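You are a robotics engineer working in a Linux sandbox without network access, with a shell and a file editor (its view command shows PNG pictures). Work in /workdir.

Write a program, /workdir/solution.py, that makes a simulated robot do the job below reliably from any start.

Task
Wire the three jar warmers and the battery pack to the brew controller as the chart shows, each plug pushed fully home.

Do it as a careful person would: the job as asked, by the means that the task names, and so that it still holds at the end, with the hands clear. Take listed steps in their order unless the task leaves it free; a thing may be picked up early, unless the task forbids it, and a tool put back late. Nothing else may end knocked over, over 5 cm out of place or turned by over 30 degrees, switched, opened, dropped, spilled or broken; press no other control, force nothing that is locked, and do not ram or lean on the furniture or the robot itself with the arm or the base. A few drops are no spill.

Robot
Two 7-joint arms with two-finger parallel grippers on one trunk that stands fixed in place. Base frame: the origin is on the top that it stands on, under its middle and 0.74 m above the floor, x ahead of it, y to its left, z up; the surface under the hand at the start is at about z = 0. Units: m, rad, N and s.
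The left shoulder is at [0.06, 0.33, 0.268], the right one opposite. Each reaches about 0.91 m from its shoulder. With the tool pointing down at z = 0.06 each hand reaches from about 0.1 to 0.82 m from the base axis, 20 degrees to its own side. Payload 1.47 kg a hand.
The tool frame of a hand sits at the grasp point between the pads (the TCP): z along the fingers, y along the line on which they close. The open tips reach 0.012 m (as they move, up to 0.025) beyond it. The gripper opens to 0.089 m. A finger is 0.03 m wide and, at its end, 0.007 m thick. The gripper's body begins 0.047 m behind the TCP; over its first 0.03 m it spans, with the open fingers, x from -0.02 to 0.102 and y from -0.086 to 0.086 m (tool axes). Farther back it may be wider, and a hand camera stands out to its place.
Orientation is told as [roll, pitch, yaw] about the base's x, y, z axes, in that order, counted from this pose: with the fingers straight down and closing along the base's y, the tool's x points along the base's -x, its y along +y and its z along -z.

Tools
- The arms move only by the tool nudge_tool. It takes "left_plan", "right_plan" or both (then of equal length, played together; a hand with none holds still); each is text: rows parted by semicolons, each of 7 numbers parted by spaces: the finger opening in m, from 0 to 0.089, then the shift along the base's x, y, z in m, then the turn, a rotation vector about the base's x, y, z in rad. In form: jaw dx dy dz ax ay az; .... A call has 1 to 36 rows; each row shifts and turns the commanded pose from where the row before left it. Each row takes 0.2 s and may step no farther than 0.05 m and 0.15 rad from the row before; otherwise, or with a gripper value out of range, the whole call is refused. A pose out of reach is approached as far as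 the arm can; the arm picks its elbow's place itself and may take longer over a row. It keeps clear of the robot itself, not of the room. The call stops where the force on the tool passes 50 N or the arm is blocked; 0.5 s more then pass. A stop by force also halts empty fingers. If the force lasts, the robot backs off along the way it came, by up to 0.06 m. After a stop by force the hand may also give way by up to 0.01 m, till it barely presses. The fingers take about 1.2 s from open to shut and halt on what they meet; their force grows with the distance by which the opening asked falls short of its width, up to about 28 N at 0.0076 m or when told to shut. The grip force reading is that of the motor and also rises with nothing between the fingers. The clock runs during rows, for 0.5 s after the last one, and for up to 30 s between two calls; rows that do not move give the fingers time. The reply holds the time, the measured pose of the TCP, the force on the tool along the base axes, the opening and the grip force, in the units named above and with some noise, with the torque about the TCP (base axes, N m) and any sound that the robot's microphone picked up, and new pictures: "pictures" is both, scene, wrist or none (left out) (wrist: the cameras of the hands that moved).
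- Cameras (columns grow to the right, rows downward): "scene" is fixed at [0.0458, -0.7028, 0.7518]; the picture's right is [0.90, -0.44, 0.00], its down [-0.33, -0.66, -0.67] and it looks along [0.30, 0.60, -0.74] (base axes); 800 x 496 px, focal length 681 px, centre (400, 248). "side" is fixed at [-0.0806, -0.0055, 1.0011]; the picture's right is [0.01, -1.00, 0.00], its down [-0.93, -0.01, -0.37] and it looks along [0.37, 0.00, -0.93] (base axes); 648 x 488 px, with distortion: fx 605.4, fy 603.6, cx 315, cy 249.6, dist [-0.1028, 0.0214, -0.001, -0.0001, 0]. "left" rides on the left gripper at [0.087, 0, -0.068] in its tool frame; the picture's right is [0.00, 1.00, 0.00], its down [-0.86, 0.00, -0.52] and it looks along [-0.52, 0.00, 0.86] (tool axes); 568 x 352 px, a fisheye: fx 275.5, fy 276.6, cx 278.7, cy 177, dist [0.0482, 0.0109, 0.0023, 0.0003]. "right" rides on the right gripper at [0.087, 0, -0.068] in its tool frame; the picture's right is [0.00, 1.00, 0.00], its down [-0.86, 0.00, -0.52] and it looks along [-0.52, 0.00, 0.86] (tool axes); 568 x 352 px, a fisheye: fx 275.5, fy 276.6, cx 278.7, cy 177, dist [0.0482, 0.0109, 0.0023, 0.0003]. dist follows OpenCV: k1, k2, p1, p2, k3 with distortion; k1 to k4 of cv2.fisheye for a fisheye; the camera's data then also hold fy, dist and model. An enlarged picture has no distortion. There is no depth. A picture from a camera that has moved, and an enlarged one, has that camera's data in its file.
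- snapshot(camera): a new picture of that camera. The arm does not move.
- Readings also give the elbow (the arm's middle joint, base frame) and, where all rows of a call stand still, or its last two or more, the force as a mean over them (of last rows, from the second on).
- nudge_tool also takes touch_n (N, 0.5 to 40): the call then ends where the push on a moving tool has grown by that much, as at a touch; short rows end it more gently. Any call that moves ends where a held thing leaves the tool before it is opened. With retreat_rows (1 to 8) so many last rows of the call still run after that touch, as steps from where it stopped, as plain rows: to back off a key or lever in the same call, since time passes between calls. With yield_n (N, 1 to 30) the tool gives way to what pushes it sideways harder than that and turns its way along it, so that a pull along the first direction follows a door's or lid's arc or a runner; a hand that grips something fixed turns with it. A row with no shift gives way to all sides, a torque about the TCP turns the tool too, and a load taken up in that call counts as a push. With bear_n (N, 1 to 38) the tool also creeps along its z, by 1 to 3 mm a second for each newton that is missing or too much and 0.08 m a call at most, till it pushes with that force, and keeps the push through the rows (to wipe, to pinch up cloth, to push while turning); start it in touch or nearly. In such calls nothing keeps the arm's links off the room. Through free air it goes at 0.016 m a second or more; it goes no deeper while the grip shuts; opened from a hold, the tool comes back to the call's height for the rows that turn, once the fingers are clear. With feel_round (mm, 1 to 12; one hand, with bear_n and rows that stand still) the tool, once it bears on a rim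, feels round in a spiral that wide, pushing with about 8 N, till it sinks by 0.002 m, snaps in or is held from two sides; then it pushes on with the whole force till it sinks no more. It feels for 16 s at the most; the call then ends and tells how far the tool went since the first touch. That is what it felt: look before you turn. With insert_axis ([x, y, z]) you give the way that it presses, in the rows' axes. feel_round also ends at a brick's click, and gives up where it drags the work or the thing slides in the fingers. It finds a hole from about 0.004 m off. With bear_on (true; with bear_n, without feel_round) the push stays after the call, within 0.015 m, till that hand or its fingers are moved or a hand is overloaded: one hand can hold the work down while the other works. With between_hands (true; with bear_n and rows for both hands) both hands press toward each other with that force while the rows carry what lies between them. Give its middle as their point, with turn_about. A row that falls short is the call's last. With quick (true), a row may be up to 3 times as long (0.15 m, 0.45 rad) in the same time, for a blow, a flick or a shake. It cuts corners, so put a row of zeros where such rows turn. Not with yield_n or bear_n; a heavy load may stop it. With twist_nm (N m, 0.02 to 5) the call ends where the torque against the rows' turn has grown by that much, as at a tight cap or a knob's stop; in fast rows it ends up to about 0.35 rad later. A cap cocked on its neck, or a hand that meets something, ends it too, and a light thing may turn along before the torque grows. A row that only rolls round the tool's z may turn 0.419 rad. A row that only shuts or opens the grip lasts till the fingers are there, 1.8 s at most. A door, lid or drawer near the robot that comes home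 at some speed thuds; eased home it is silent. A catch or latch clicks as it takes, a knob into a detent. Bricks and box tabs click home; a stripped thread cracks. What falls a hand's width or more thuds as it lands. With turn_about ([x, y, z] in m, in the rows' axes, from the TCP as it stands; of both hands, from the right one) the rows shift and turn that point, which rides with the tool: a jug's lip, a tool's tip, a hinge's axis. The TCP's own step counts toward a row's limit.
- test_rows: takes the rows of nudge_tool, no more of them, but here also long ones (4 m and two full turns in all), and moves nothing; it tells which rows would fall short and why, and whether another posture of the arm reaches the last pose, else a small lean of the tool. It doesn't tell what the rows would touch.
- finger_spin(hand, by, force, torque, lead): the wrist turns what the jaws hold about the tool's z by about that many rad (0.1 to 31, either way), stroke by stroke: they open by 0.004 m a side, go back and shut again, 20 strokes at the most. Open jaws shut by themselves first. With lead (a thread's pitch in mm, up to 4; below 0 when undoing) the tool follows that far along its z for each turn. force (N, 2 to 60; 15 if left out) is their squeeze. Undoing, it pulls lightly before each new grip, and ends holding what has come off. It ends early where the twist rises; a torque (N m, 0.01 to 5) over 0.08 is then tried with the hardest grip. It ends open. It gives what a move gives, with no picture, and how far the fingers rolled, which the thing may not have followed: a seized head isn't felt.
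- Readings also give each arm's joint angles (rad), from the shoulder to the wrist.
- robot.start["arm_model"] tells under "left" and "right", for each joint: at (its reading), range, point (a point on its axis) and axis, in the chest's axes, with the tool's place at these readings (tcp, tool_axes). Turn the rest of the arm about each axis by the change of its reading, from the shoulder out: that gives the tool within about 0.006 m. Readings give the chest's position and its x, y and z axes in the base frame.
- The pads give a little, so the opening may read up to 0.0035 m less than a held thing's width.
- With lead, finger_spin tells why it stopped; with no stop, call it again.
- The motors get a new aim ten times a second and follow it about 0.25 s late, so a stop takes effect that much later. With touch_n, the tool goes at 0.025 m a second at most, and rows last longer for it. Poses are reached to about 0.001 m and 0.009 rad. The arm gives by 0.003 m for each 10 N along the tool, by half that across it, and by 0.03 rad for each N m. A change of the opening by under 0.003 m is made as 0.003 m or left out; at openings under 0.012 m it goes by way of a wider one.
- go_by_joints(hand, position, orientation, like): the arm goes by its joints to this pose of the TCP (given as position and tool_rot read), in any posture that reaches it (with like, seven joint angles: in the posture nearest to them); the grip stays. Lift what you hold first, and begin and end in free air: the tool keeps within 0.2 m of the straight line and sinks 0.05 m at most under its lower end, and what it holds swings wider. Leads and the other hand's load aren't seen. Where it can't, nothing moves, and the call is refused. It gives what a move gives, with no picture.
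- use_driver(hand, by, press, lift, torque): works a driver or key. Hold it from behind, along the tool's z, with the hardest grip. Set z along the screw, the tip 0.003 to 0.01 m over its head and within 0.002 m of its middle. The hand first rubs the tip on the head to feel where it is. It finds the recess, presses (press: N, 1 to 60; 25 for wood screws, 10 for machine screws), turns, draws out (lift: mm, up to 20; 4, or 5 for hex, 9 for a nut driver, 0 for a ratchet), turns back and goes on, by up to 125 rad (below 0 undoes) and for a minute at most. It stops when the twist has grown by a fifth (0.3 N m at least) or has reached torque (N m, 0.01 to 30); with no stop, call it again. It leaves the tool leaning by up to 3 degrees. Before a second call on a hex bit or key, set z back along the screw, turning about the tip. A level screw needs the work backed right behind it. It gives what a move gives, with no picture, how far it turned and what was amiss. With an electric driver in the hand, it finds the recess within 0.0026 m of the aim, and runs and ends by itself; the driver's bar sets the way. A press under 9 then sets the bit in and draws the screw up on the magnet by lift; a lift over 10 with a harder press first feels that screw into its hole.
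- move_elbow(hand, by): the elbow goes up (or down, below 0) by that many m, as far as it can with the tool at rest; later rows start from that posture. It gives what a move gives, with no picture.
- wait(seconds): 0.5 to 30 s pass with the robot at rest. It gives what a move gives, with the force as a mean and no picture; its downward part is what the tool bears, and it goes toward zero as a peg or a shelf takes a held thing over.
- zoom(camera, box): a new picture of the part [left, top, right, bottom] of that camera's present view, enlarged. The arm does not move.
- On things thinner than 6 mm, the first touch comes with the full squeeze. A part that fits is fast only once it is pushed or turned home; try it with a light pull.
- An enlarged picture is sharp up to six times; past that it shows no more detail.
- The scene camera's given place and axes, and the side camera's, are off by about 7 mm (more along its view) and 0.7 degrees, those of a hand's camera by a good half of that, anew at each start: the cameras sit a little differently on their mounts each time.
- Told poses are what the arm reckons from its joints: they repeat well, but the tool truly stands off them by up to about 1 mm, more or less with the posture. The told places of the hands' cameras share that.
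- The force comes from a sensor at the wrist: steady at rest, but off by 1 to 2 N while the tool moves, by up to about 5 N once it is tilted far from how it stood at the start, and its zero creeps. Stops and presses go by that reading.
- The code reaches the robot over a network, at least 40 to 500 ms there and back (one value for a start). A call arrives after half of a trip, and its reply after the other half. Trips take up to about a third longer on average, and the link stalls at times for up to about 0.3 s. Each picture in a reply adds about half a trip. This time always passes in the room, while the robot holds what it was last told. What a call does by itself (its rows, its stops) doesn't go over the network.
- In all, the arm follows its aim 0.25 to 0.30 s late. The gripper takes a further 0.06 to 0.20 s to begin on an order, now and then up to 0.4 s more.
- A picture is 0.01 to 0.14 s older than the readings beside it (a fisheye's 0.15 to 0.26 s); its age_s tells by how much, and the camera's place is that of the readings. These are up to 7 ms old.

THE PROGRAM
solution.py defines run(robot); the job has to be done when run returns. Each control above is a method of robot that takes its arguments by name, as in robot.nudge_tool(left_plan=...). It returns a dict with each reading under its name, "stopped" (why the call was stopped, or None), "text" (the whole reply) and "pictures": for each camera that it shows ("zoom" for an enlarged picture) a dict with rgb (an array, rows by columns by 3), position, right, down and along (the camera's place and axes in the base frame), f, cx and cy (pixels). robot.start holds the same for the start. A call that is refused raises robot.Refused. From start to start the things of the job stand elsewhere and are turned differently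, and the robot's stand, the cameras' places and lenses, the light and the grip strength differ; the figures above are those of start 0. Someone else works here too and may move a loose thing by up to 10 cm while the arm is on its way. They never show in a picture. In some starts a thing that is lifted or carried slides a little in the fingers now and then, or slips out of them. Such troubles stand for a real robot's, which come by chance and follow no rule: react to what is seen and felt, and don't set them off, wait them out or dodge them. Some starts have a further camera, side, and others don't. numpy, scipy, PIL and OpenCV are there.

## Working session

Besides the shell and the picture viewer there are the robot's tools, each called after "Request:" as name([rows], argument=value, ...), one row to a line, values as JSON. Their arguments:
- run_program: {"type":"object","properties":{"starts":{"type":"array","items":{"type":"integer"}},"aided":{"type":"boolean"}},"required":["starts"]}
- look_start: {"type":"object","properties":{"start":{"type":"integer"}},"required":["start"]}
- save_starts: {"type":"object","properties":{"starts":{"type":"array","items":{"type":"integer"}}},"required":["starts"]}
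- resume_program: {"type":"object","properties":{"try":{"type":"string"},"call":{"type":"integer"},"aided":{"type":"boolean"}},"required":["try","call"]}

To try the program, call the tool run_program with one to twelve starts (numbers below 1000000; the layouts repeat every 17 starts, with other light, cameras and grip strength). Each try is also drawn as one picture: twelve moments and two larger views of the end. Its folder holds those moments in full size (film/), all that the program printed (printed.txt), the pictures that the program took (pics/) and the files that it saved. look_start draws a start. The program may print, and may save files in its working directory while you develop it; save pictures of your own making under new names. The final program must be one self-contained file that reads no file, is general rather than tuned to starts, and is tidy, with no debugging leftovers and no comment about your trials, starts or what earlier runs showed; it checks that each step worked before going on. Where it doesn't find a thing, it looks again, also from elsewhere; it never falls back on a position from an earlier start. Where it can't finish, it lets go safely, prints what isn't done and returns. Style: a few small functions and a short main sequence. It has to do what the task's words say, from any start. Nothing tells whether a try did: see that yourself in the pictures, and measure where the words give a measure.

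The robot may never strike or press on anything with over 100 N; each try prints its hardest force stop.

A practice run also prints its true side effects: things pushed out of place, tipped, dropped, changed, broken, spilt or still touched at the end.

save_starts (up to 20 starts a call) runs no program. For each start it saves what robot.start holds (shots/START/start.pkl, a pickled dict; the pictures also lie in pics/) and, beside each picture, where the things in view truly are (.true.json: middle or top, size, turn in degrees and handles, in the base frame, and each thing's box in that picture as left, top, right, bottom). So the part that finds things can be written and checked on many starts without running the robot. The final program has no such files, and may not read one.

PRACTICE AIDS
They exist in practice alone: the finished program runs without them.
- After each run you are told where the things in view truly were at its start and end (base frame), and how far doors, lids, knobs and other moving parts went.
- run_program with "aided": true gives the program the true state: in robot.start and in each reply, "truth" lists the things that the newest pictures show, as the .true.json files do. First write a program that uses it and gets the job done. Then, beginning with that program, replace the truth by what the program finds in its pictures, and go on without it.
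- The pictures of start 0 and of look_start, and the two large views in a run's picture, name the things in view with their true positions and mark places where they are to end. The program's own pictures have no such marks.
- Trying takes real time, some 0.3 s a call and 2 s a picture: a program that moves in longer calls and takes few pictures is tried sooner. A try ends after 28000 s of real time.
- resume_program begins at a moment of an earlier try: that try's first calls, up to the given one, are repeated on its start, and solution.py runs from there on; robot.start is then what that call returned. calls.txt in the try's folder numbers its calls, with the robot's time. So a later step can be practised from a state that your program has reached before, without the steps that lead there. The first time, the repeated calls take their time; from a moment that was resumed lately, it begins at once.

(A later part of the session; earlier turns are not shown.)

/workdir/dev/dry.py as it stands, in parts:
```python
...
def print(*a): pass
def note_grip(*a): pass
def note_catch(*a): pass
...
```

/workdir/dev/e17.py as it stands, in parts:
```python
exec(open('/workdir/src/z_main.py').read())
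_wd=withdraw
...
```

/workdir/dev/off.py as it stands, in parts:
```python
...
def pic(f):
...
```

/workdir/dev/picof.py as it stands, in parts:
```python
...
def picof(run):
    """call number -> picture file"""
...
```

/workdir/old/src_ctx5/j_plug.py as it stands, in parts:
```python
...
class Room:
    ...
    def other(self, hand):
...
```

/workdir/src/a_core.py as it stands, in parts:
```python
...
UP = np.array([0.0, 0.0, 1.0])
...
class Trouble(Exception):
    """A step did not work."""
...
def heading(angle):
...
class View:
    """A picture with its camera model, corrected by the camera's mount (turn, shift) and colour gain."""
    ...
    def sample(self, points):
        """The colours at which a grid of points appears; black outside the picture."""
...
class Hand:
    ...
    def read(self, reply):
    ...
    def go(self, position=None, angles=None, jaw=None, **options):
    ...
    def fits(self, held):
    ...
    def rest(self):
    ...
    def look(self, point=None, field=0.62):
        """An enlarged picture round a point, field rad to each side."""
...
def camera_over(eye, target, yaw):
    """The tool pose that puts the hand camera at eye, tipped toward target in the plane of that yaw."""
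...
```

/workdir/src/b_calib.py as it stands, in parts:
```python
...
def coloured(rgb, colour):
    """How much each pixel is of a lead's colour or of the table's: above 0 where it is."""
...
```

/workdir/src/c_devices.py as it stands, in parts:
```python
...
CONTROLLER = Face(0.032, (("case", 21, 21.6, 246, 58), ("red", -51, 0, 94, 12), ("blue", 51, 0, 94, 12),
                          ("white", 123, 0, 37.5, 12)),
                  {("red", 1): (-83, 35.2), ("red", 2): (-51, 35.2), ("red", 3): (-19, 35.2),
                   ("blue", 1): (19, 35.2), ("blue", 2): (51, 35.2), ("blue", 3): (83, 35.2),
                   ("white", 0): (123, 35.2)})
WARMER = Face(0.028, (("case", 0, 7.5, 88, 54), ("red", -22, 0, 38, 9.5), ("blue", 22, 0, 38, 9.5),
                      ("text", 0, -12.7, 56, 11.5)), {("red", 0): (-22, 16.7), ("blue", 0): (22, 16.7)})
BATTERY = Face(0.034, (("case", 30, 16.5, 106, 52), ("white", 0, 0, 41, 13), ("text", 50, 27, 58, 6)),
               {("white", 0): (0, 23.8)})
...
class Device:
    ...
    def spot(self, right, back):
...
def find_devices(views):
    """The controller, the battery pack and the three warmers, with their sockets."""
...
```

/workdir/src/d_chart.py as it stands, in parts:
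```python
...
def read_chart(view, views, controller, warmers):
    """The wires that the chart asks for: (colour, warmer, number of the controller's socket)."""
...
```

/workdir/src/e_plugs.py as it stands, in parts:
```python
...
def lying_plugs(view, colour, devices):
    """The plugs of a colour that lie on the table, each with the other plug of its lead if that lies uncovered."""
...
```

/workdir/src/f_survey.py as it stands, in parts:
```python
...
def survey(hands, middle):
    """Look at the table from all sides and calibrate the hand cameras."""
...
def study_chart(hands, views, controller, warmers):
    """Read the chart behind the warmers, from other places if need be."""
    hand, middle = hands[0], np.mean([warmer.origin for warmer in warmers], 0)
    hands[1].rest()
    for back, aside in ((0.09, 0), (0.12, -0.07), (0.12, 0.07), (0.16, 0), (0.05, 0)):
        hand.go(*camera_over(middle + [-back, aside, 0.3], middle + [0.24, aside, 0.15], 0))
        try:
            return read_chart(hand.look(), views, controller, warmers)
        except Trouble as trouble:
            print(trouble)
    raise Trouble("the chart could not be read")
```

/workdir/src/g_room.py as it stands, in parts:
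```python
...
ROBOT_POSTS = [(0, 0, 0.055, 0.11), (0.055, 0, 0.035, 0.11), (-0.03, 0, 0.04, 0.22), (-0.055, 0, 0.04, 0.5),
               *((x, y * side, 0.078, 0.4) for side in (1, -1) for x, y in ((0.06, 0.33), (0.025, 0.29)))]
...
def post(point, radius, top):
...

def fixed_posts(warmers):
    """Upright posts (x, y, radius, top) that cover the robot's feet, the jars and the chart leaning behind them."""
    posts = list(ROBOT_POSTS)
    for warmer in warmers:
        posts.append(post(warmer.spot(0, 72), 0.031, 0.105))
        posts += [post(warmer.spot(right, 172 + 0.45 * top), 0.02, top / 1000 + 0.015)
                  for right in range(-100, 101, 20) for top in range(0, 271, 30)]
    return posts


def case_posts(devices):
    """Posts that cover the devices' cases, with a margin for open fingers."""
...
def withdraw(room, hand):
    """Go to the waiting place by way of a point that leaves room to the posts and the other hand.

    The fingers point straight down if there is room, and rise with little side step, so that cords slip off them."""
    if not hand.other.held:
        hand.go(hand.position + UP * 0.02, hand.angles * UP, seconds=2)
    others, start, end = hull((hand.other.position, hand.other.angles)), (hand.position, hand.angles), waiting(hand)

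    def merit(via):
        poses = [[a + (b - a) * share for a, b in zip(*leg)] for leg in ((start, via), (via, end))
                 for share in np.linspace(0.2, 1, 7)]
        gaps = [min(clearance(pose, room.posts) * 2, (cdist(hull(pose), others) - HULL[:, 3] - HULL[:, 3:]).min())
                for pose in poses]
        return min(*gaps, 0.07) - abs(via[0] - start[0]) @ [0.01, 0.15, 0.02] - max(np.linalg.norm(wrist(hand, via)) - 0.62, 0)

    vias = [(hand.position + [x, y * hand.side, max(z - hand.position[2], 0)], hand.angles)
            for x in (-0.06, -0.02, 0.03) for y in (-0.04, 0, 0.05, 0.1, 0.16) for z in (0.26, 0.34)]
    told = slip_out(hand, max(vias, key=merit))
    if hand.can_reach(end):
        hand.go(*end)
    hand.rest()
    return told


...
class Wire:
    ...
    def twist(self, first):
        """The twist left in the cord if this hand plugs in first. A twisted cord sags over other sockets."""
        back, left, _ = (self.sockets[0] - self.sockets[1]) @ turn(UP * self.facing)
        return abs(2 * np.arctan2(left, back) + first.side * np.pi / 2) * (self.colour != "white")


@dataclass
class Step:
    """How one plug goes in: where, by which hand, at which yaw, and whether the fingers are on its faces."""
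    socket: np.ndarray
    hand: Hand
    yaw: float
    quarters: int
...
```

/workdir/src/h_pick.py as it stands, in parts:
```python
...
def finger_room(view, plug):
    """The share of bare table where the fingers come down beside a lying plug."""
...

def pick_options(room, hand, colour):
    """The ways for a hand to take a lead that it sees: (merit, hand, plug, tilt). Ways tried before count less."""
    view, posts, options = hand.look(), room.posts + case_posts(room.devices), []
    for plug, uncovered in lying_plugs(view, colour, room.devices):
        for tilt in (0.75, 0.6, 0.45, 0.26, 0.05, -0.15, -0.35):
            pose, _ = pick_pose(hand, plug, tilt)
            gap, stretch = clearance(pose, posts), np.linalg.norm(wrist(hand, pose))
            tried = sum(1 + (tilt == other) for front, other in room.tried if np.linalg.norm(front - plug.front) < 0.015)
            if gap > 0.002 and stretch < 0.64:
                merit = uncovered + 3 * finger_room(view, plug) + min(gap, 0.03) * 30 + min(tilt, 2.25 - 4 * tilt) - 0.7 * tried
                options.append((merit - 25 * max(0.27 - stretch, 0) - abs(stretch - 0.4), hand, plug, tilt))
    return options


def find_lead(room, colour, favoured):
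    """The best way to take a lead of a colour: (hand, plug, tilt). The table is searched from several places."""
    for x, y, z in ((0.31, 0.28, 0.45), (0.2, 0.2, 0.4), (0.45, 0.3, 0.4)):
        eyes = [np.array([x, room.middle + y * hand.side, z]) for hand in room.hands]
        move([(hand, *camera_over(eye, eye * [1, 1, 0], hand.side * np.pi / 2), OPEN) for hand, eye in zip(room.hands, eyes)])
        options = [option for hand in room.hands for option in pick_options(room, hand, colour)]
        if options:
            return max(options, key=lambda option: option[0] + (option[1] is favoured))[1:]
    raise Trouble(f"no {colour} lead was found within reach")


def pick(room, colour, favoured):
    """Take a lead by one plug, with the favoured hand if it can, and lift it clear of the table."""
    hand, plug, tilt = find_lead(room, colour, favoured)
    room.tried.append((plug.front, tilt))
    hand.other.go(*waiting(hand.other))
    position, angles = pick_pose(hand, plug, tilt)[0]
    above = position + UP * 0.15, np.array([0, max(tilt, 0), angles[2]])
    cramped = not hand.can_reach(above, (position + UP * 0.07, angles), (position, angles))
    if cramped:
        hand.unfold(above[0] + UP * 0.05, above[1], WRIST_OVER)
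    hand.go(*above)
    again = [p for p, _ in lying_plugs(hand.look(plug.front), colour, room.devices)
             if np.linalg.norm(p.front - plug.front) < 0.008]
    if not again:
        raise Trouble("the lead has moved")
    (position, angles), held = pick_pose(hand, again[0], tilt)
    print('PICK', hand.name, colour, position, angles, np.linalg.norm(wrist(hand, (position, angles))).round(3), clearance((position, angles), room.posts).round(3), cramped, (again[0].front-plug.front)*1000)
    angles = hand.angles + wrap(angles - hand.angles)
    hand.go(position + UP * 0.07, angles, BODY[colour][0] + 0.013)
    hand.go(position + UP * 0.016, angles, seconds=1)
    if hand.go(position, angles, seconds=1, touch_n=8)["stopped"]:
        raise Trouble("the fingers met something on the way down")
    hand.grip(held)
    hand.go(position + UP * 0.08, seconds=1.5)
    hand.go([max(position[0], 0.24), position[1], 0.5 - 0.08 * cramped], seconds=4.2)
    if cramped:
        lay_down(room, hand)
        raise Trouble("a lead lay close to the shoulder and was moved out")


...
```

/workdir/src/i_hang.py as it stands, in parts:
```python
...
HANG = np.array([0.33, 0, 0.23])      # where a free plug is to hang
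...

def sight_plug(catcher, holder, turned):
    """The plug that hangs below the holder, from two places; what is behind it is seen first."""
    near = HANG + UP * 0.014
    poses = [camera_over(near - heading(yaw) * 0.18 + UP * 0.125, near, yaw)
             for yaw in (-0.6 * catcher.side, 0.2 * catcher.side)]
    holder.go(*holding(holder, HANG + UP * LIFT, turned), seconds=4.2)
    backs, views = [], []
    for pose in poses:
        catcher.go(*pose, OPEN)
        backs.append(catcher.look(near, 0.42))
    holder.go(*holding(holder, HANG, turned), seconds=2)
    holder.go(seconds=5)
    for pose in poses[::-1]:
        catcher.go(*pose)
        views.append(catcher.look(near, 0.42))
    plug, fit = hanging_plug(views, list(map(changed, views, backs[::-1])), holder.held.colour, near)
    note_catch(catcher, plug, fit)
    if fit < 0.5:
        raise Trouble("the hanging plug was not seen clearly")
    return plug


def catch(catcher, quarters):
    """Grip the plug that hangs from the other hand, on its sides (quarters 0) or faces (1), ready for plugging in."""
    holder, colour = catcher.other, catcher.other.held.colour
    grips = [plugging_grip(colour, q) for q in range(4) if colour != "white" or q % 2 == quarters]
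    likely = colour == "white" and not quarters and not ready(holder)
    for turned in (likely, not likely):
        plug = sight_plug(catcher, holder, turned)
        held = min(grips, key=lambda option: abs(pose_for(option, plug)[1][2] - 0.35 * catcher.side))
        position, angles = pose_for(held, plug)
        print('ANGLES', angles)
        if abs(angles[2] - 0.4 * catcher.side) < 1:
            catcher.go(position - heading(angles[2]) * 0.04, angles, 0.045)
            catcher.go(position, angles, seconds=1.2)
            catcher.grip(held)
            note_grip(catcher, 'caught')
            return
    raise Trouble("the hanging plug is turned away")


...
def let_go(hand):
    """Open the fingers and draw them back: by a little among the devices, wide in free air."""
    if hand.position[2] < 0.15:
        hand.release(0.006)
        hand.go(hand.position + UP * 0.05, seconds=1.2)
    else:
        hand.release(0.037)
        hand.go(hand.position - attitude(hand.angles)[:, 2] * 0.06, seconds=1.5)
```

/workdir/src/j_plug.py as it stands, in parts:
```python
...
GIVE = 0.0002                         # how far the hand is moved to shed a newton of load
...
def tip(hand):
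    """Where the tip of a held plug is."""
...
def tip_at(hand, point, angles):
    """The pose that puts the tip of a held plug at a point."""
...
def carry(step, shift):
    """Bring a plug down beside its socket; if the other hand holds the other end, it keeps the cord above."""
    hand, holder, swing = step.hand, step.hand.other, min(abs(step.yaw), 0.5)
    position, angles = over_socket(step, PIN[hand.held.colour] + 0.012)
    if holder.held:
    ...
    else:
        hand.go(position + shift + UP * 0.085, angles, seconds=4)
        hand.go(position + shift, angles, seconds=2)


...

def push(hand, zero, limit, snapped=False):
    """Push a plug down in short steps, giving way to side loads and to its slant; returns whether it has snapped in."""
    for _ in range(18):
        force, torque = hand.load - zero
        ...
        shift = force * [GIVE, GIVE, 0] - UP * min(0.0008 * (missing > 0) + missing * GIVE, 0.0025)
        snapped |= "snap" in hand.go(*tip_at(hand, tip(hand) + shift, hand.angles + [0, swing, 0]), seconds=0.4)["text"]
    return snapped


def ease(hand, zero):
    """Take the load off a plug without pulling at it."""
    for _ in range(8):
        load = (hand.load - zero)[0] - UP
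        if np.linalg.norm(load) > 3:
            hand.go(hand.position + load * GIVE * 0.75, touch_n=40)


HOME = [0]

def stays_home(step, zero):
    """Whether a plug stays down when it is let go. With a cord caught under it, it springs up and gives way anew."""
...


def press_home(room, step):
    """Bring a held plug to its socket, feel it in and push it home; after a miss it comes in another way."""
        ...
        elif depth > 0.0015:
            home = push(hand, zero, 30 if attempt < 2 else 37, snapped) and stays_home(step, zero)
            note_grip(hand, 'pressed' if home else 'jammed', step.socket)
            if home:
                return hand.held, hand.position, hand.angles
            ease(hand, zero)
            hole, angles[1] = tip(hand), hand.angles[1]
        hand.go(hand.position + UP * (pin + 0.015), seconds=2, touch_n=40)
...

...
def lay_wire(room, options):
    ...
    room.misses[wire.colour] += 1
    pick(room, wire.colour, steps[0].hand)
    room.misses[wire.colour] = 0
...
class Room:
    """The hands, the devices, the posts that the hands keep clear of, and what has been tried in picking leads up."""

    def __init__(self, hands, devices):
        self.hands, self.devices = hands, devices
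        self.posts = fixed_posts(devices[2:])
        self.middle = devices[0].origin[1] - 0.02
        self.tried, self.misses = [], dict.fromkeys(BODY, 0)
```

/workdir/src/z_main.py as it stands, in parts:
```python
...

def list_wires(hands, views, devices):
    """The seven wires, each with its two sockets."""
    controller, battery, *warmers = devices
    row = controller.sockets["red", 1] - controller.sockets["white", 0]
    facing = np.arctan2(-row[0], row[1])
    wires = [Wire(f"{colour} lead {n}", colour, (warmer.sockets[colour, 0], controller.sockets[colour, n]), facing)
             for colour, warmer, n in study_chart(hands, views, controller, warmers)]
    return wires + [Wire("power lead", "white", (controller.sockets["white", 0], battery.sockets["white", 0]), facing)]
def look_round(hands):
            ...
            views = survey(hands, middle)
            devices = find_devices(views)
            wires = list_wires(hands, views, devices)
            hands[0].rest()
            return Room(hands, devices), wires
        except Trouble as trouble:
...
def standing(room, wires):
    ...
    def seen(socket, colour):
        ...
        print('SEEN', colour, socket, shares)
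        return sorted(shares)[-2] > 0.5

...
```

```bash
cd /workdir; cp old/src_ctx12_start/e_plugs.py src/e_plugs.py; python - <<'E'
def sub(p,*pairs):
    s=open(p).read()
    for a,b in zip(pairs[::2],pairs[1::2]):
        assert s.count(a)==1,(p,a,s.count(a))
        s=s.replace(a,b)
    open(p,'w').write(s)

# ---- the leg that is picked
sub('src/h_pick.py',
'''def pick_options(room, hand, colour):
    """The ways for a hand to take a lead that it sees: (merit, hand, plug, tilt). Ways tried before count less."""
    view, posts, options = hand.look(), room.posts + case_posts(room.devices), []
    for plug, uncovered in lying_plugs(view, colour, room.devices):
        for tilt''','''def bend(plug, lying):
    """The side of a lying plug on which the other leg of its lead lies: 1 left, -1 right, 0 unknown.

    The cord keeps this bend: taken up by this plug and plugged in, it stands in a loop that leans to the same side."""
    offsets = [(other.front - plug.front) @ plug.axes for other, _ in lying]
    return np.sign(sum(np.sign(left) for left, _, ahead in offsets if 0.02 < abs(left) < 0.05 and abs(ahead) < 0.03))


def pick_options(room, hand, colour, leaning):
    """The ways for a hand to take a lead that it sees: (merit, hand, plug, tilt). Ways tried before count less."""
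    view, posts, options = hand.look(), room.posts + case_posts(room.devices), []
    lying = lying_plugs(view, colour, room.devices)
    for plug, uncovered in lying:
        appeal = uncovered + 3 * finger_room(view, plug) + leaning * bend(plug, lying)
        for tilt''',
'''merit = uncovered + 3 * finger_room(view, plug) + min(gap''','''merit = appeal + min(gap''',
'''def find_lead(room, colour, favoured):''','''def find_lead(room, colour, favoured, leaning):''',
'''pick_options(room, hand, colour)]''','''pick_options(room, hand, colour, leaning)]''',
'''def pick(room, colour, favoured):
    """Take a lead by one plug, with the favoured hand if it can, and lift it clear of the table."""
    hand, plug, tilt = find_lead(room, colour, favoured)''','''def pick(room, colour, favoured, leaning):
    """Lift a lead by one plug: if it can be done, with the favoured hand and so that its loop will lean to a given side."""
    hand, plug, tilt = find_lead(room, colour, favoured, leaning)''')
sub('src/g_room.py',
'''        return abs(2 * np.arctan2(left, back) + first.side * np.pi / 2) * (self.colour != "white")
''','''        return abs(2 * np.arctan2(left, back) + first.side * np.pi / 2) * (self.colour != "white")

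    def leaning(self, first, later):
        """The side to which the loop is to lean, 1 for left. To the first hand's side it also sinks back on the warmers,
        which it may only do where no later wire needs a socket."""
        places = [(wire.sockets[0] - self.sockets[0]) @ heading(self.facing + np.pi / 2) * first.side
                  for wire in later if "white" not in (wire.colour, self.colour)]
        return -first.side if any(0 < place < 0.13 for place in places) else first.side
''',
'''def fixed_posts(warmers):
    """Upright posts (x, y, radius, top) that cover the robot's feet, the jars and the chart leaning behind them."""
    posts = list(ROBOT_POSTS)
    for warmer in warmers:
        posts.append(post(warmer.spot(0, 72), 0.031, 0.105))
        posts += [post(warmer.spot(right, 172 + 0.45 * top), 0.02, top / 1000 + 0.015)
                  for right in range(-100, 101, 20) for top in range(0, 271, 30)]
    return posts
''','''def fixed_posts(warmers, chart_view):
    """Upright posts (x, y, radius, top) that cover the robot's feet, the jars and the chart that leans behind them.

    The blue leads drawn on the chart show where its middle is."""
    rights, tops = np.meshgrid(np.arange(-450, 450, 2), np.arange(90, 270, 2))
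    sheet = warmers[0].spot(rights[..., None], 155 + 0.47 * tops[..., None]) * [1, 1, 0] + UP * tops[..., None] / 1000
    middle = rights[coloured(chart_view.sample(sheet), "blue") > 0].mean() - 14
    chart = [post(warmers[0].spot(middle + right, 172 + 0.45 * top), 0.02, top / 1000 + 0.015)
             for right in range(-200, 201, 20) for top in range(0, 271, 30)]
    return ROBOT_POSTS + [post(warmer.spot(0, 72), 0.031, 0.105) for warmer in warmers] + chart
''',
'''    if not hand.other.held:
        hand.go(hand.position + UP * 0.02, hand.angles * UP, seconds=2)
''','''    if not hand.other.held and hand.position[2] < 0.25:
        hand.go(hand.position + UP * 0.02, hand.angles * UP, seconds=2, touch_n=20)
''')
sub('src/f_survey.py',
'''    """Read the chart behind the warmers, from other places if need be."""''','''    """A view of the chart behind the warmers and what it asks for; it is read from other places if need be."""''',
'''        try:
            return read_chart(hand.look(), views, controller, warmers)''','''        view = hand.look()
        try:
            return view, read_chart(view, views, controller, warmers)''')
sub('src/z_main.py',
'''def list_wires(hands, views, devices):
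    """The seven wires, each with its two sockets."""
    controller, battery, *warmers = devices
''','''def list_wires(controller, battery, asked):
    """The seven wires, each with its two sockets."""
''',
'''in study_chart(hands, views, controller, warmers)]''','''in asked]''',
'''            devices = find_devices(views)
            wires = list_wires(hands, views, devices)
            hands[0].rest()
            return Room(hands, devices), wires''','''            controller, battery, *warmers = devices = find_devices(views)
            chart_view, asked = study_chart(hands, views, controller, warmers)
            hands[0].rest()
            return Room(hands, devices, fixed_posts(warmers, chart_view)), list_wires(controller, battery, asked)''',
'''return sorted(shares)[-2] > 0.5''','''return sum(sorted(shares)[-2:]) > 1.1''')
sub('src/j_plug.py',
'''    def __init__(self, hands, devices):
        self.hands, self.devices = hands, devices
        self.posts = fixed_posts(devices[2:])
''','''    def __init__(self, hands, devices, posts):
        self.hands, self.devices, self.posts = hands, devices, posts
''',
'''    pick(room, wire.colour, steps[0].hand)''','''    first = steps[0].hand
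    pick(room, wire.colour, first, wire.leaning(first, [option[1] for option in options]))''',
'''        hand.go(position + shift + UP * 0.085, angles, seconds=4)
        hand.go(position + shift, angles, seconds=2)''','''        for lift, seconds in (([0, 0.03 * hand.side, 0.085], 4), (UP * 0.045, 1.2), (0, 1.2)):
            hand.go(position + shift + lift, angles, seconds=seconds)''',
'''def push(hand, zero, limit, snapped=False):
    """Push a plug down in short steps, giving way to side loads and to its slant; returns whether it has snapped in."""
    for _ in range(18):''','''def push(hand, zero, limit, snapped):
    """Push a plug down in short steps, giving way to side loads and to its slant; returns whether it has snapped in.

    As it snaps in it has to run on for a good millimetre, which it cannot do with a cord caught under it."""
    before = np.inf
    for _ in range(18):''',
'''        snapped |= "snap" in hand.go(*tip_at(hand, tip(hand) + shift, hand.angles + [0, swing, 0]), seconds=0.4)["text"]
    return snapped


def ease(hand, zero):
    """Take the load off a plug without pulling at it."""
    for _ in range(8):
        load = (hand.load - zero)[0] - UP
        if np.linalg.norm(load) > 3:
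            hand.go(hand.position + load * GIVE * 0.75, touch_n=40)
''','''        before = before if snapped else tip(hand)[2]
        snapped |= "snap" in hand.go(*tip_at(hand, tip(hand) + shift, hand.angles + [0, swing, 0]), seconds=0.4)["text"]
    print('  ran on', (before - tip(hand)[2]) * 1000)
    return snapped and before - tip(hand)[2] > 0.0012


def ease(hand, zero):
    """Take the load off a plug without pulling at it; returns whether it stays down."""
    lowest = tip(hand)[2]
    for _ in range(8):
        load = (hand.load - zero)[0] - UP
        if np.linalg.norm(load) > 3:
            hand.go(hand.position + load * GIVE * 0.75, touch_n=40)
    print('  eased', tip(hand) - HOME[0], (hand.load - zero)[0], (tip(hand)[2] - lowest) * 1000)
    return tip(hand)[2] - lowest < 0.00065
''',
'''            home = push(hand, zero, 30 if attempt < 2 else 37, snapped) and stays_home(step, zero)
            note_grip(hand, 'pressed' if home else 'jammed', step.socket)
            if home:
                return hand.held, hand.position, hand.angles
            ease(hand, zero)
''','''            snapped = push(hand, zero, 30 if attempt < 2 else 37, snapped)
            if ease(hand, zero) and snapped:
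                note_grip(hand, 'pressed', step.socket)
                return hand.held, hand.position, hand.angles
            note_grip(hand, 'jammed', step.socket)
''')
s=open('src/j_plug.py').read()
a=s.index('def stays_home'); b=s.index('def press_home')
open('src/j_plug.py','w').write(s[:a]+s[b:])
sub('src/i_hang.py',
'''def sight_plug(catcher, holder, turned):
    """The plug that hangs below the holder, from two places; what is behind it is seen first."""
    near = HANG + UP * 0.014
    poses = [camera_over(near - heading(yaw) * 0.18 + UP * 0.125, near, yaw)
             for yaw in (-0.6 * catcher.side, 0.2 * catcher.side)]
''','''def sight_plug(catcher, turned, aside):
    """The plug that hangs below the other hand, and how well it fits. What is behind it is seen first.

    A square plug is looked at from two places, the flat one from three."""
    holder, near = catcher.other, HANG + UP * 0.014
    yaws = (np.array([-0.6, 0.2, 0.7])[:2 + (holder.held.colour == "white")] + aside) * catcher.side
    poses = [camera_over(near - heading(yaw) * 0.18 + UP * 0.125, near, yaw) for yaw in yaws]
''',
'''    note_catch(catcher, plug, fit)
    if fit < 0.5:
        raise Trouble("the hanging plug was not seen clearly")
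    return plug
''','''    note_catch(catcher, plug, fit)
    return plug, fit
''',
'''    for turned in (likely, not likely):
        plug = sight_plug(catcher, holder, turned)
''','''    for turned, aside in ((likely, 0), (not likely, 0), (not likely, 0.2), (likely, 0.2)):
        plug, fit = sight_plug(catcher, turned, aside)
''',
'''        if abs(angles[2] - 0.4 * catcher.side) < 1:''','''        if fit > 0.5 and abs(angles[2] - 0.4 * catcher.side) < 1:''',
'''"the hanging plug is turned away"''','''"the hanging plug is not seen clearly or is turned away"''',
'''UP * 0.05, seconds=1.2)''','''UP * 0.05, seconds=1.2, touch_n=20)''',
'''* 0.06, seconds=1.5)''','''* 0.06, seconds=1.5, touch_n=20)''')
E
cat dev/dry.py dev/fake.py
```

```text
from two import *
import two as T2
from fake import layout,LAY
import builtins
VERB=len(sys.argv)>1 and 'v' in sys.argv[1]
def dub(a,da,b,db):
    # cord length needed between two plug rears with exit directions
    best=9
    for k in (0.02,0.035,0.05):
        t=np.linspace(0,1,30)[:,None]; P=[a,a+da*k*1.5,b+db*k*1.5,b]
        c=(1-t)**3*P[0]+3*t*(1-t)**2*P[1]+3*t*t*(1-t)*P[2]+t**3*P[3]
        if k==0.035: best=np.linalg.norm(np.diff(c,axis=0),axis=1).sum()
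    return best
def twist(A,B):
    a,b,da,db=A.along(-.037),B.along(-.037),-A.axes[:,2],-B.axes[:,2]; t=np.linspace(0,1,80)[:,None]
    for k in np.arange(0.04,0.3,0.005):
        P=[a,a+da*k,b+db*k,b]; c=(1-t)**3*P[0]+3*t*(1-t)**2*P[1]+3*t*t*(1-t)*P[2]+t**3*P[3]
        if np.linalg.norm(np.diff(c,axis=0),axis=1).sum()>0.296: break
    T=np.vstack([da,unit(np.diff(c,axis=0)),-db]); x=A.axes[:,0].copy()
    for u,v in zip(T,T[1:]): x=x-(x@v)/(1+u@v)*(u+v)
    return np.arctan2(x@B.axes[:,1],x@B.axes[:,0])
class Bot:
    def __init__(s):
        s.q={};s.p={};s.R={};s.w={1:.089,-1:.089};s.hands=[];s.posts=None;s.anchor=None;s.t=0;s.worst={}
        for d in(1,-1): s.place(d,np.array([.33,.3*d,.36]),attitude(UP*d*np.pi/2),np.array([0.1,-0.7,0,2.3,0,1.55,-1.45]))
        pc=pic('/workdir/shots/0/pics/000_left'); s.start=s.rep()|dict(pictures=dict(left=pc,right=pc))
    def place(s,d,p,R,q):
        s.p[d],s.R[d]=p,R; s.q[d],ok=KIN[d].ik(p,R,q); return ok
    def rep(s):
        r=dict(stopped=None,text='snap')
        for d,n in((1,'left'),(-1,'right')):
            r|={n+'_position':s.p[d],n+'_tool_rot':Rotation.from_matrix(s.R[d]@TOOL_DOWN).as_euler('xyz'),n+'_gripper_width':s.w[d],n+'_contact_force':[0,0,0],n+'_wrist_torque':[0,0,0]}
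        return r
    def go_by_joints(s,hand,position,orientation,like):
        s.place(1 if hand=='left' else -1,np.array(position),attitude(orientation),np.array(like,float)); return s.rep()
    def wait(s,seconds): s.t+=seconds; return s.rep()
    def snapshot(s,camera): pass
    def test_rows(s,**k): return dict(text='')
    def nudge_tool(s,**k):
        import inspect
        fr=[f for f in inspect.stack() if f.function not in('nudge_tool','move','go','grip')][0]; name=f'{fr.function}:{fr.lineno}'
        rows={d:np.array([[float(x) for x in r.split()] for r in k[n+'_plan'].split(';')]) for d,n in((1,'left'),(-1,'right')) if n+'_plan' in k}
        N=len(next(iter(rows.values()))); s.t+=N*.2+.8; gap=(9,);bad=set();cord=0;room=9;sing=9
        for i in range(N):
            for d,r in rows.items():
                s.w[d]=max(r[i,0],0.013)
                if np.linalg.norm(r[i,1:4])>.05 or np.linalg.norm(r[i,4:])>.15: bad.add('row')
                if not s.place(d,s.p[d]+r[i,1:4],turn(r[i,4:])@s.R[d],s.q[d]): bad.add(d)
                pp,_,P,A=KIN[d].fk(s.q[d]); sing=min(sing,np.linalg.svd(np.r_[np.cross(A,pp-P).T,0.3*A.T],compute_uv=False)[-1])
                if d in bad: bad|={'j%d'%(j+1) for j in range(7) if min(abs(s.q[d][j]-KIN[d].lim[j]))<0.01}
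            if i%2 and i<N-1: continue
            a,b=spheres(1,s.q[1],s.w[1]),spheres(-1,s.q[-1],s.w[-1])
            D=np.linalg.norm(a[:,None,:3]-b[None,:,:3],axis=2)-a[:,None,3]-b[None,:,3]; x,y=np.unravel_index(D.argmin(),D.shape)
            gap=min(gap,(round(float(D.min()),3),NM[int(a[x,4])],NM[int(b[y,4])]))
            ends=[h.held.carried(s.p[h.side],s.R[h.side]) for h in s.hands if h.held]+([s.anchor] if s.anchor else [])
            if len(ends)==2:
                tw=twist(*ends)
                if getattr(s,'tw0',None) is None: s.tw=0
                else: s.tw+=(tw-s.tw0+np.pi/2)%np.pi-np.pi/2
                s.tw0=tw
            else: s.tw0=None
            if len(ends)==2: cord=max(cord,dub(ends[0].along(-.037),-ends[0].axes[:,2],ends[1].along(-.037),-ends[1].axes[:,2]))
            for d in rows: room=min(room,clearance((s.p[d],Rotation.from_matrix(s.R[d]@TOOL_DOWN).as_euler('xyz')),s.posts))
        flag=name.startswith('ph') and 'w' in sys.argv[1] or gap[0]<0.03 or bad or cord>0.295 or room<0.006 or sing<0.04
        if (flag or VERB) and not getattr(s,'mute',0): builtins.print('    ',name,'gap',gap,'cord %.3f room %.3f sv %.3f'%(cord,room,sing),bad or '','T',round(np.degrees(getattr(s,'tw',0))))
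        return s.rep()
def print(*a): pass
def note_grip(*a): pass
def note_catch(*a): pass
import off
G=off.__dict__
Hand.look=lambda *a,**k:None
def _grip(h,held): h.go(jaw=0); h.held=held
Hand.grip=_grip
G.update(print=print,note_grip=note_grip,note_catch=note_catch,changed=lambda *a:None)
def hp(views,shapes,colour,near):
    holder=[h for h in bot.hands if h.held][0]; yaw=holder.angles[2]+np.pi/2*holder.held.quarters()
    return Plug(colour,HANG+[0.01,0,0.005],turn(UP*yaw)@TOOL_DOWN@turn(UP*np.pi/2)),1
G['hanging_plug']=hp
def fpick(room,colour,fav):
    h=room.hands[1] if colour=='white' else fav; plug=Plug(colour,np.array([.36,.22*h.side+room.middle,.007]),np.column_stack([[h.side,0,0],UP,[0,-h.side,0]]))
    (p,a),held=pick_pose(h,plug,TILTS[NW%3]); h.go(p*[1,1,0]+UP*0.5,a,0); h.held=held; return h
TILTS=(0.45,0.05,-0.35)
G['pick']=fpick
Hand.fits=lambda *a:True
def ph(room,step):
    hand=step.hand; ways=routes(room,step); 'r' in sys.argv[1] and builtins.print("      ways",[[tuple(np.round(w[:2]*1000).astype(int).tolist()) for w in r[-2:]] for r in ways]); carry(step,ways[0][0])
    hand.go(*upright(hand.held,step.socket,step.yaw)); pl=hand.held.carried(hand.position,attitude(hand.angles))
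    bot.anchor=None if bot.anchor else pl
    return hand.held,hand.position,hand.angles
G['press_home']=ph
_so=G['slip_out']
def so(hand,pose):
    'r' in sys.argv[1] and builtins.print('      via',np.round((pose[0]-hand.position)*1000)); return _so(hand,pose)
G['slip_out']=so
G['print']=lambda *a: builtins.print(' ',*a[1:],round(bot.t)) if a[0] in('WIRE','TROUBLE') else None
import os
if 'WOFF' in os.environ: G['WOFF']=eval(os.environ['WOFF'])
Bot.n=0; Bot.Refused=ValueError
for X0,Y0 in [LAY[int(c)] for c in sys.argv[1] if c.isdigit()]:
    bot=Bot(); hands=[Hand(bot,'left'),Hand(bot,'right')]; bot.hands=hands; hands[0].other,hands[1].other=hands[::-1]
    ds,wires=layout(X0,Y0); room=Room(hands,ds); bot.posts=list(room.posts); rank=planner(hands,wires,room.posts+[BOOM_MARGIN]); done=frozenset()
    builtins.print('LAYOUT',X0,Y0); PK=0; NW=0
    while rank(done):
        for h in hands: h.rest()
        if 'w' in sys.argv[1]:
            while rank(done)[0][1].colour!='white': w=rank(done)[0][1]; done|={w}; room.posts+=[plug_post(s) for s in w.sockets]
            builtins.print('  after',len(done)); opts=rank(done)
            if 'PLAN' in os.environ:
                w=opts[0][1]; opts=[(0,w,[Step(w.sockets[e],hands[h],np.radians(y),abs(y)//90%2) for e,h,y in eval(os.environ['PLAN'])])]
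            lay_wire(room,opts); break
        done|={lay_wire(room,rank(done))}; PK=1-PK; NW+=1
        if 'o' in sys.argv[1] and NW==3: break
from off import *
class FH:
    def __init__(s,side): s.side=side; s.name='left' if side==1 else 'right'
def layout(X0,Y0):
    o=np.array([X0,Y0,0.]); ds=[]
    for f,d in ((CONTROLLER,(0,0)),(BATTERY,(0,-.258)),(WARMER,(.1145,.097)),(WARMER,(.1145,-.021)),(WARMER,(.1145,-.139))):
        D=Device(f,o+[*d,f.height],0.); D.sockets={k:D.spot(*a) for k,a in f.sockets.items()}; ds.append(D)
    wires=[Wire(f'{"LMR"[k]}-{c}{n}',c,(ds[2+k].sockets[c,0],ds[0].sockets[c,n]),0.) for k,n in enumerate((2,1,3)) for c in('red','blue')]
    wires.append(Wire('power','white',(ds[0].sockets['white',0],ds[1].sockets['white',0]),0.))
    return ds,wires
LAY=[(.184,-.029),(.234,-.029),(.284,-.029),(.234,.021),(.184,-.129),(.284,-.079)]
if __name__=='__main__':
    for X0,Y0 in LAY:
        ds,wires=layout(X0,Y0); t=time.time()
        P=fixed_posts(ds[2:]); rank=planner([FH(1),FH(-1)],wires,P); done=frozenset()
        print(X0,Y0,len(P),round(rank(done)[0][0],2),round(time.time()-t,1))
        while rank(done):
            c,w,how=rank(done)[0]; st=P+[post(s,.009,s[2]+.05) for x in done for s in x.sockets]
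            print('  ',w.name,[(s.hand.name[0],round(np.degrees(s.yaw)),round(1000*clearance(upright(plugging_grip(w.colour),s.socket,s.yaw),st+[post(how[0].socket,.009,.08)][:e]))) for e,s in enumerate(how)],end=''); done|={w}
        print()
```

```bash
cd /workdir/dev; cat >> fake.py <<'E'
def old_posts(warmers):
    m=np.mean([w.origin for w in warmers],0)
    return ROBOT_POSTS+[post(w.spot(0,72),0.031,0.105) for w in warmers]+[post(m+[(172+.45*t)/1000,(r+20)/1000,0],0.02,t/1000+.015) for r in range(-200,201,20) for t in range(0,271,30)]
E
sed -i 's/from fake import layout,LAY/from fake import layout,LAY,old_posts/; s/room=Room(hands,ds);/room=Room(hands,ds,old_posts(ds[2:]));/; s/def fpick(room,colour,fav):/def fpick(room,colour,fav,leaning):\n    builtins.print("  leaning",leaning,end="")/' dry.py; sed -i 's/fixed_posts(ds\[2:\])/old_posts(ds[2:])/; s/^from off import \*/from off import *\nfrom fake import old_posts/' t34.py
cat > t43.py <<'E'
from t36 import *
class H:
    def __init__(s,n,k,v): s.name,s.side,s.v=n,k,v
    def look(s): return s.v
for run in ['035_start128','035_start129','035_start130','035_start131','035_start132','035_start133','035_start137','035_start139','035_start140','035_start141','035_start142','035_start143','032_start117','032_start118','032_start119','032_start127','032_start121']:
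    P=picof(run); S=pickle.load(open(f'/workdir/runs/{run}/survey.pkl','rb')); ds=[Device(f,*x) for f,x in zip((CONTROLLER,BATTERY,WARMER,WARMER,WARMER),S['devices'])]
    c=sorted(P); posts=fixed_posts(ds[2:],View(pic(P[c[12]]),S['mounts'][0],S['gains'][0]))
    hands=[H(n,1-2*k,View(pic(P[c[13+k]]),S['mounts'][k],S['gains'][k])) for k,n in enumerate(('left','right'))]
    room=Room(hands,ds,posts); ch=np.array(posts[-210:]); out=[]
    for col in ('red','blue','white'):
        best={}
        for h in hands:
            ly=lying_plugs(h.v,col,ds)
            for m,_,p,t in pick_options(room,h,col,0):
                key=(h.name[0],round(p.front[0]*100),int(bend(p,ly))); best[key]=max(best.get(key,-99),m)
        out.append(col[0]+':'+' '.join(f"{k[0]}{k[1]}{'0+-'[k[2]]}{m:.1f}" for k,m in best.items()))
    print(int(run[-3:])%17,'chart %.2f..%.2f'%(ch[:,1].min(),ch[:,1].max()),' | '.join(out),flush=True)
E
python t43.py & timeout 570 python dry.py 4 > /tmp/dry4.txt 2>&1; wait; cat /tmp/dry4.txt | cut -c1-150
```

```text
9 chart -0.33..0.07 r:l36-5.1 l32+5.1 l8-2.0 r37+5.0 r33-5.0 | b:l47-5.3 l44+5.3 l25-3.6 l21+3.6 r40-3.8 | w:r30+4.2 r26-3.1
10 chart -0.23..0.17 r:l41-4.9 l37+5.3 l19-4.1 l15+4.5 r42+5.2 r38-5.2 | b:l48-2.5 l44+4.1 l24-4.6 l20+3.9 r50+4.0 r46-4.3 | w:r35+5.0 r31-4.1
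11 chart -0.28..0.12 r:l46-4.0 l42+4.1 l29-4.6 l26+4.8 r47+4.0 r43-3.7 | b:l49+4.0 l39-5.2 l35+5.3 r55+4.3 r52-4.3 | w:r40+5.0 r36-4.4
12 chart -0.23..0.17 r:l46-4.0 l42+4.3 l28-4.8 l25+4.7 r47+4.3 r43-4.3 | b:l53-3.4 l49+4.2 l36-5.1 l32+5.0 r56+4.0 r52-4.3 | w:r40+4.8 r36-4.4
13 chart -0.23..0.17 r:l46-3.9 l42+4.1 l31-4.8 l27+4.7 r47+4.0 r43-4.3 | b:l49+4.0 l39-5.2 l35+5.2 r54+4.0 r50-4.3 | w:r39+5.1
14 chart -0.33..0.07 r:l36-5.1 l32+5.2 l13-3.6 l10+2.2 r37+5.2 r33-5.3 | b:l42-5.3 l38+4.8 l28-4.9 l25+4.8 r47+3.9 r43-4.3 | w:r29+5.0
1 chart -0.23..0.17 r:l46-4.3 l42+4.3 l21-3.5 l18+3.4 r47+5.3 r43-4.9 | b:l53-4.3 l49+4.3 l30-4.8 l26+4.2 r55+4.1 r51-4.3 | w:r40+3.5 r36-3.2
3 chart -0.23..0.17 r:l36-5.1 l32+5.0 l14-4.2 l10+2.6 r37+5.1 r33-5.0 | b:l39+5.1 l28-4.6 l24+4.3 r45+4.1 r42-4.3 | w:r30+4.6 r26-3.0
4 chart -0.23..0.17 r:l36-4.6 l32+4.9 l12-3.0 r37+5.2 r33-5.0 | b:l43-4.4 l39+5.1 l23-4.4 l20+4.2 r45+4.1 r41-4.3 | w:r30+4.3 r26-2.9
5 chart -0.23..0.17 r:l41-5.0 l37+5.2 l17-4.2 l13+3.3 r42+5.3 r38-5.2 | b:l44+4.2 l31-4.8 l27+4.7 r50+4.0 r46-4.3 | w:r35+4.9 r31-4.1
6 chart -0.18..0.22 r:l41-5.0 l37+5.3 l22-4.2 l18+4.4 r42+5.2 r38-5.3 | b:l44+4.1 l32-4.7 l28+4.2 r52+4.0 r48-4.3 | w:r34+5.0
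7 chart -0.23..0.17 r:l36-4.8 l32+4.8 l13-4.0 l9+3.0 r37+5.1 r33-5.2 | b:l39+5.1 l22-3.4 l18+2.7 r47+4.1 r43-4.3 | w:r29+4.5
15 chart -0.23..0.17 r:l46-4.0 l42+4.3 l23-4.6 l19+4.4 r47+4.2 r43-4.2 | b:l49+4.0 l38-5.2 l34+5.0 r53+4.2 r49-4.2 | w:r40+5.0 r36-4.4
16 chart -0.25..0.15 r:l41-5.2 l37+5.3 l19-3.4 l15+3.4 r42+5.0 r38-5.3 | b:l51-4.1 l47+4.3 l28-4.4 l24+4.1 r45-4.2 | w:r35+5.0
0 chart -0.25..0.15 r:l41-4.9 l37+5.3 l17-4.6 l13+4.1 r42+5.0 r38-5.3 | b:l48-4.1 l44+4.2 l30-4.5 l26+4.7 r45-4.2 | w:r35+5.0 r31-3.6
8 chart -0.23..0.17 r:l46-4.2 l42+4.3 l27-4.7 l23+4.4 r47+4.3 r43-4.3 | b:l53-2.4 l49+4.1 l38-5.3 l34+5.2 r57+3.9 r53-4.3 | w:r40+5.1
2 chart -0.28..0.12 r:l46-4.3 l42+4.3 l20-4.8 l17+4.5 r47+4.3 r43-4.3 | b:l53-3.7 l49+4.3 l30-5.0 l27+4.9 r57+4.0 r53-4.3 | w:r40+5.1 r36-4.4
LAYOUT 0.184 -0.129
  leaning 1  power [('left', 270, 1), ('right', -180, 0)] picker right call 0 2
     sight_plug:68 gap (0.024, 'wrist', 'finger') cord 0.000 room 0.305 sv 0.109  T 0
     sight_plug:69 gap (0.024, 'wrist', 'finger') cord 0.000 room 0.305 sv 0.125  T 0
     sight_plug:71 gap (0.024, 'wrist', 'finger') cord 0.000 room 0.136 sv 0.085  T 0
     sight_plug:71 gap (0.024, 'wrist', 'finger') cord 0.000 room 0.135 sv 0.086  T 0
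     sight_plug:68 gap (0.022, 'hand', 'wrist') cord 0.000 room 0.298 sv 0.114  T -532
     sight_plug:69 gap (0.022, 'hand', 'wrist') cord 0.000 room 0.298 sv 0.127  T -532
     sight_plug:71 gap (0.022, 'hand', 'wrist') cord 0.000 room 0.136 sv 0.073  T -532
     sight_plug:71 gap (0.023, 'hand', 'wrist') cord 0.000 room 0.135 sv 0.074  T -532
  leaning -1  M-red1 [('left', 0, 0), ('right', 10, 0)] picker left call 0 185
  leaning -1  R-blue3 [('left', -30, 0), ('right', -45, 0)] picker left call 0 331
     change_places:110 gap (0.152, 'finger', 'wrist') cord 0.296 room 0.110 sv 0.110  T 0
  leaning -1  M-blue1 [('left', 0, 0), ('right', -20, 0)] picker left call 0 474
     carry:51 gap (0.096, 'wrist', 'upper') cord 0.293 room 0.017 sv 0.039  T 56
  leaning -1  L-blue2 [('right', 5, 0), ('left', -10, 0)] picker right call 0 616
  leaning 1  R-red3 [('left', -10, 0), ('right', -10, 0)] picker left call 0 762
     change_places:110 gap (0.152, 'finger', 'wrist') cord 0.296 room 0.110 sv 0.110  T 0
     ph:89 gap (0.03, 'wrist', 'upper') cord 0.251 room 0.003 sv 0.118  T 20
     release:131 gap (0.03, 'wrist', 'upper') cord 0.251 room 0.003 sv 0.118  T 20
     let_go:118 gap (0.028, 'wrist', 'upper') cord 0.251 room 0.003 sv 0.114  T 20
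  leaning -1  L-red2 [('right', 0, 0), ('left', 0, 0)] picker right call 0 906
     carry:55 gap (0.167, 'wrist', 'upper') cord 0.199 room -0.012 sv 0.069  T 54
     carry:55 gap (0.144, 'wrist', 'upper') cord 0.198 room -0.012 sv 0.050  T 30
```

```bash
cd /workdir; ls; ls src dev; wc -l src/*
```

```text
__pycache__
dev
old
pics
runs
shots
solution.py
src
start0
dev:
dbg.py
dry.py
e1.py
e10.py
e11.py
e12.py
e13.py
e14.py
e15.py
e16.py
e17.py
e18.py
e2.py
e3.py
e4.py
e5.py
e6.py
e7.py
e8.py
e9.py
fake.py
k1.py
kin.py
lg.py
lib0.py
mk.sh
mk2.sh
mont.py
mounts7.pkl
off.py
picof.py
pics.py
pl.py
pl2.py
state.py
sum.py
t1.py
t10.py
t11.py
t12.py
t13.py
t14.py
t15.py
t16.py
t17.py
t18.py
t19.py
t2.py
t20.py
t21.py
t22.py
t23.py
t24.py
t25.py
t26.py
t27.py
t28.py
t29.py
t3.py
t30.py
t31.py
t32.py
t33.py
t34.py
t35.py
t36.py
t37.py
t38.py
t39.py
t4.py
t40.py
t41.py
t42.py
t43.py
t5.py
t6.py
t7.py
t8.py
t9.py
tools.py
top.py
two.py
v
wh.py
wh2.py

src:
a_core.py
b_calib.py
c_devices.py
d_chart.py
e_plugs.py
f_survey.py
g_room.py
h_pick.py
i_hang.py
j_plug.py
z_main.py
  225 src/a_core.py
  111 src/b_calib.py
  112 src/c_devices.py
   64 src/d_chart.py
  122 src/e_plugs.py
   41 src/f_survey.py
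  181 src/g_room.py
   97 src/h_pick.py
  121 src/i_hang.py
  258 src/j_plug.py
   81 src/z_main.py
 1413 total
```

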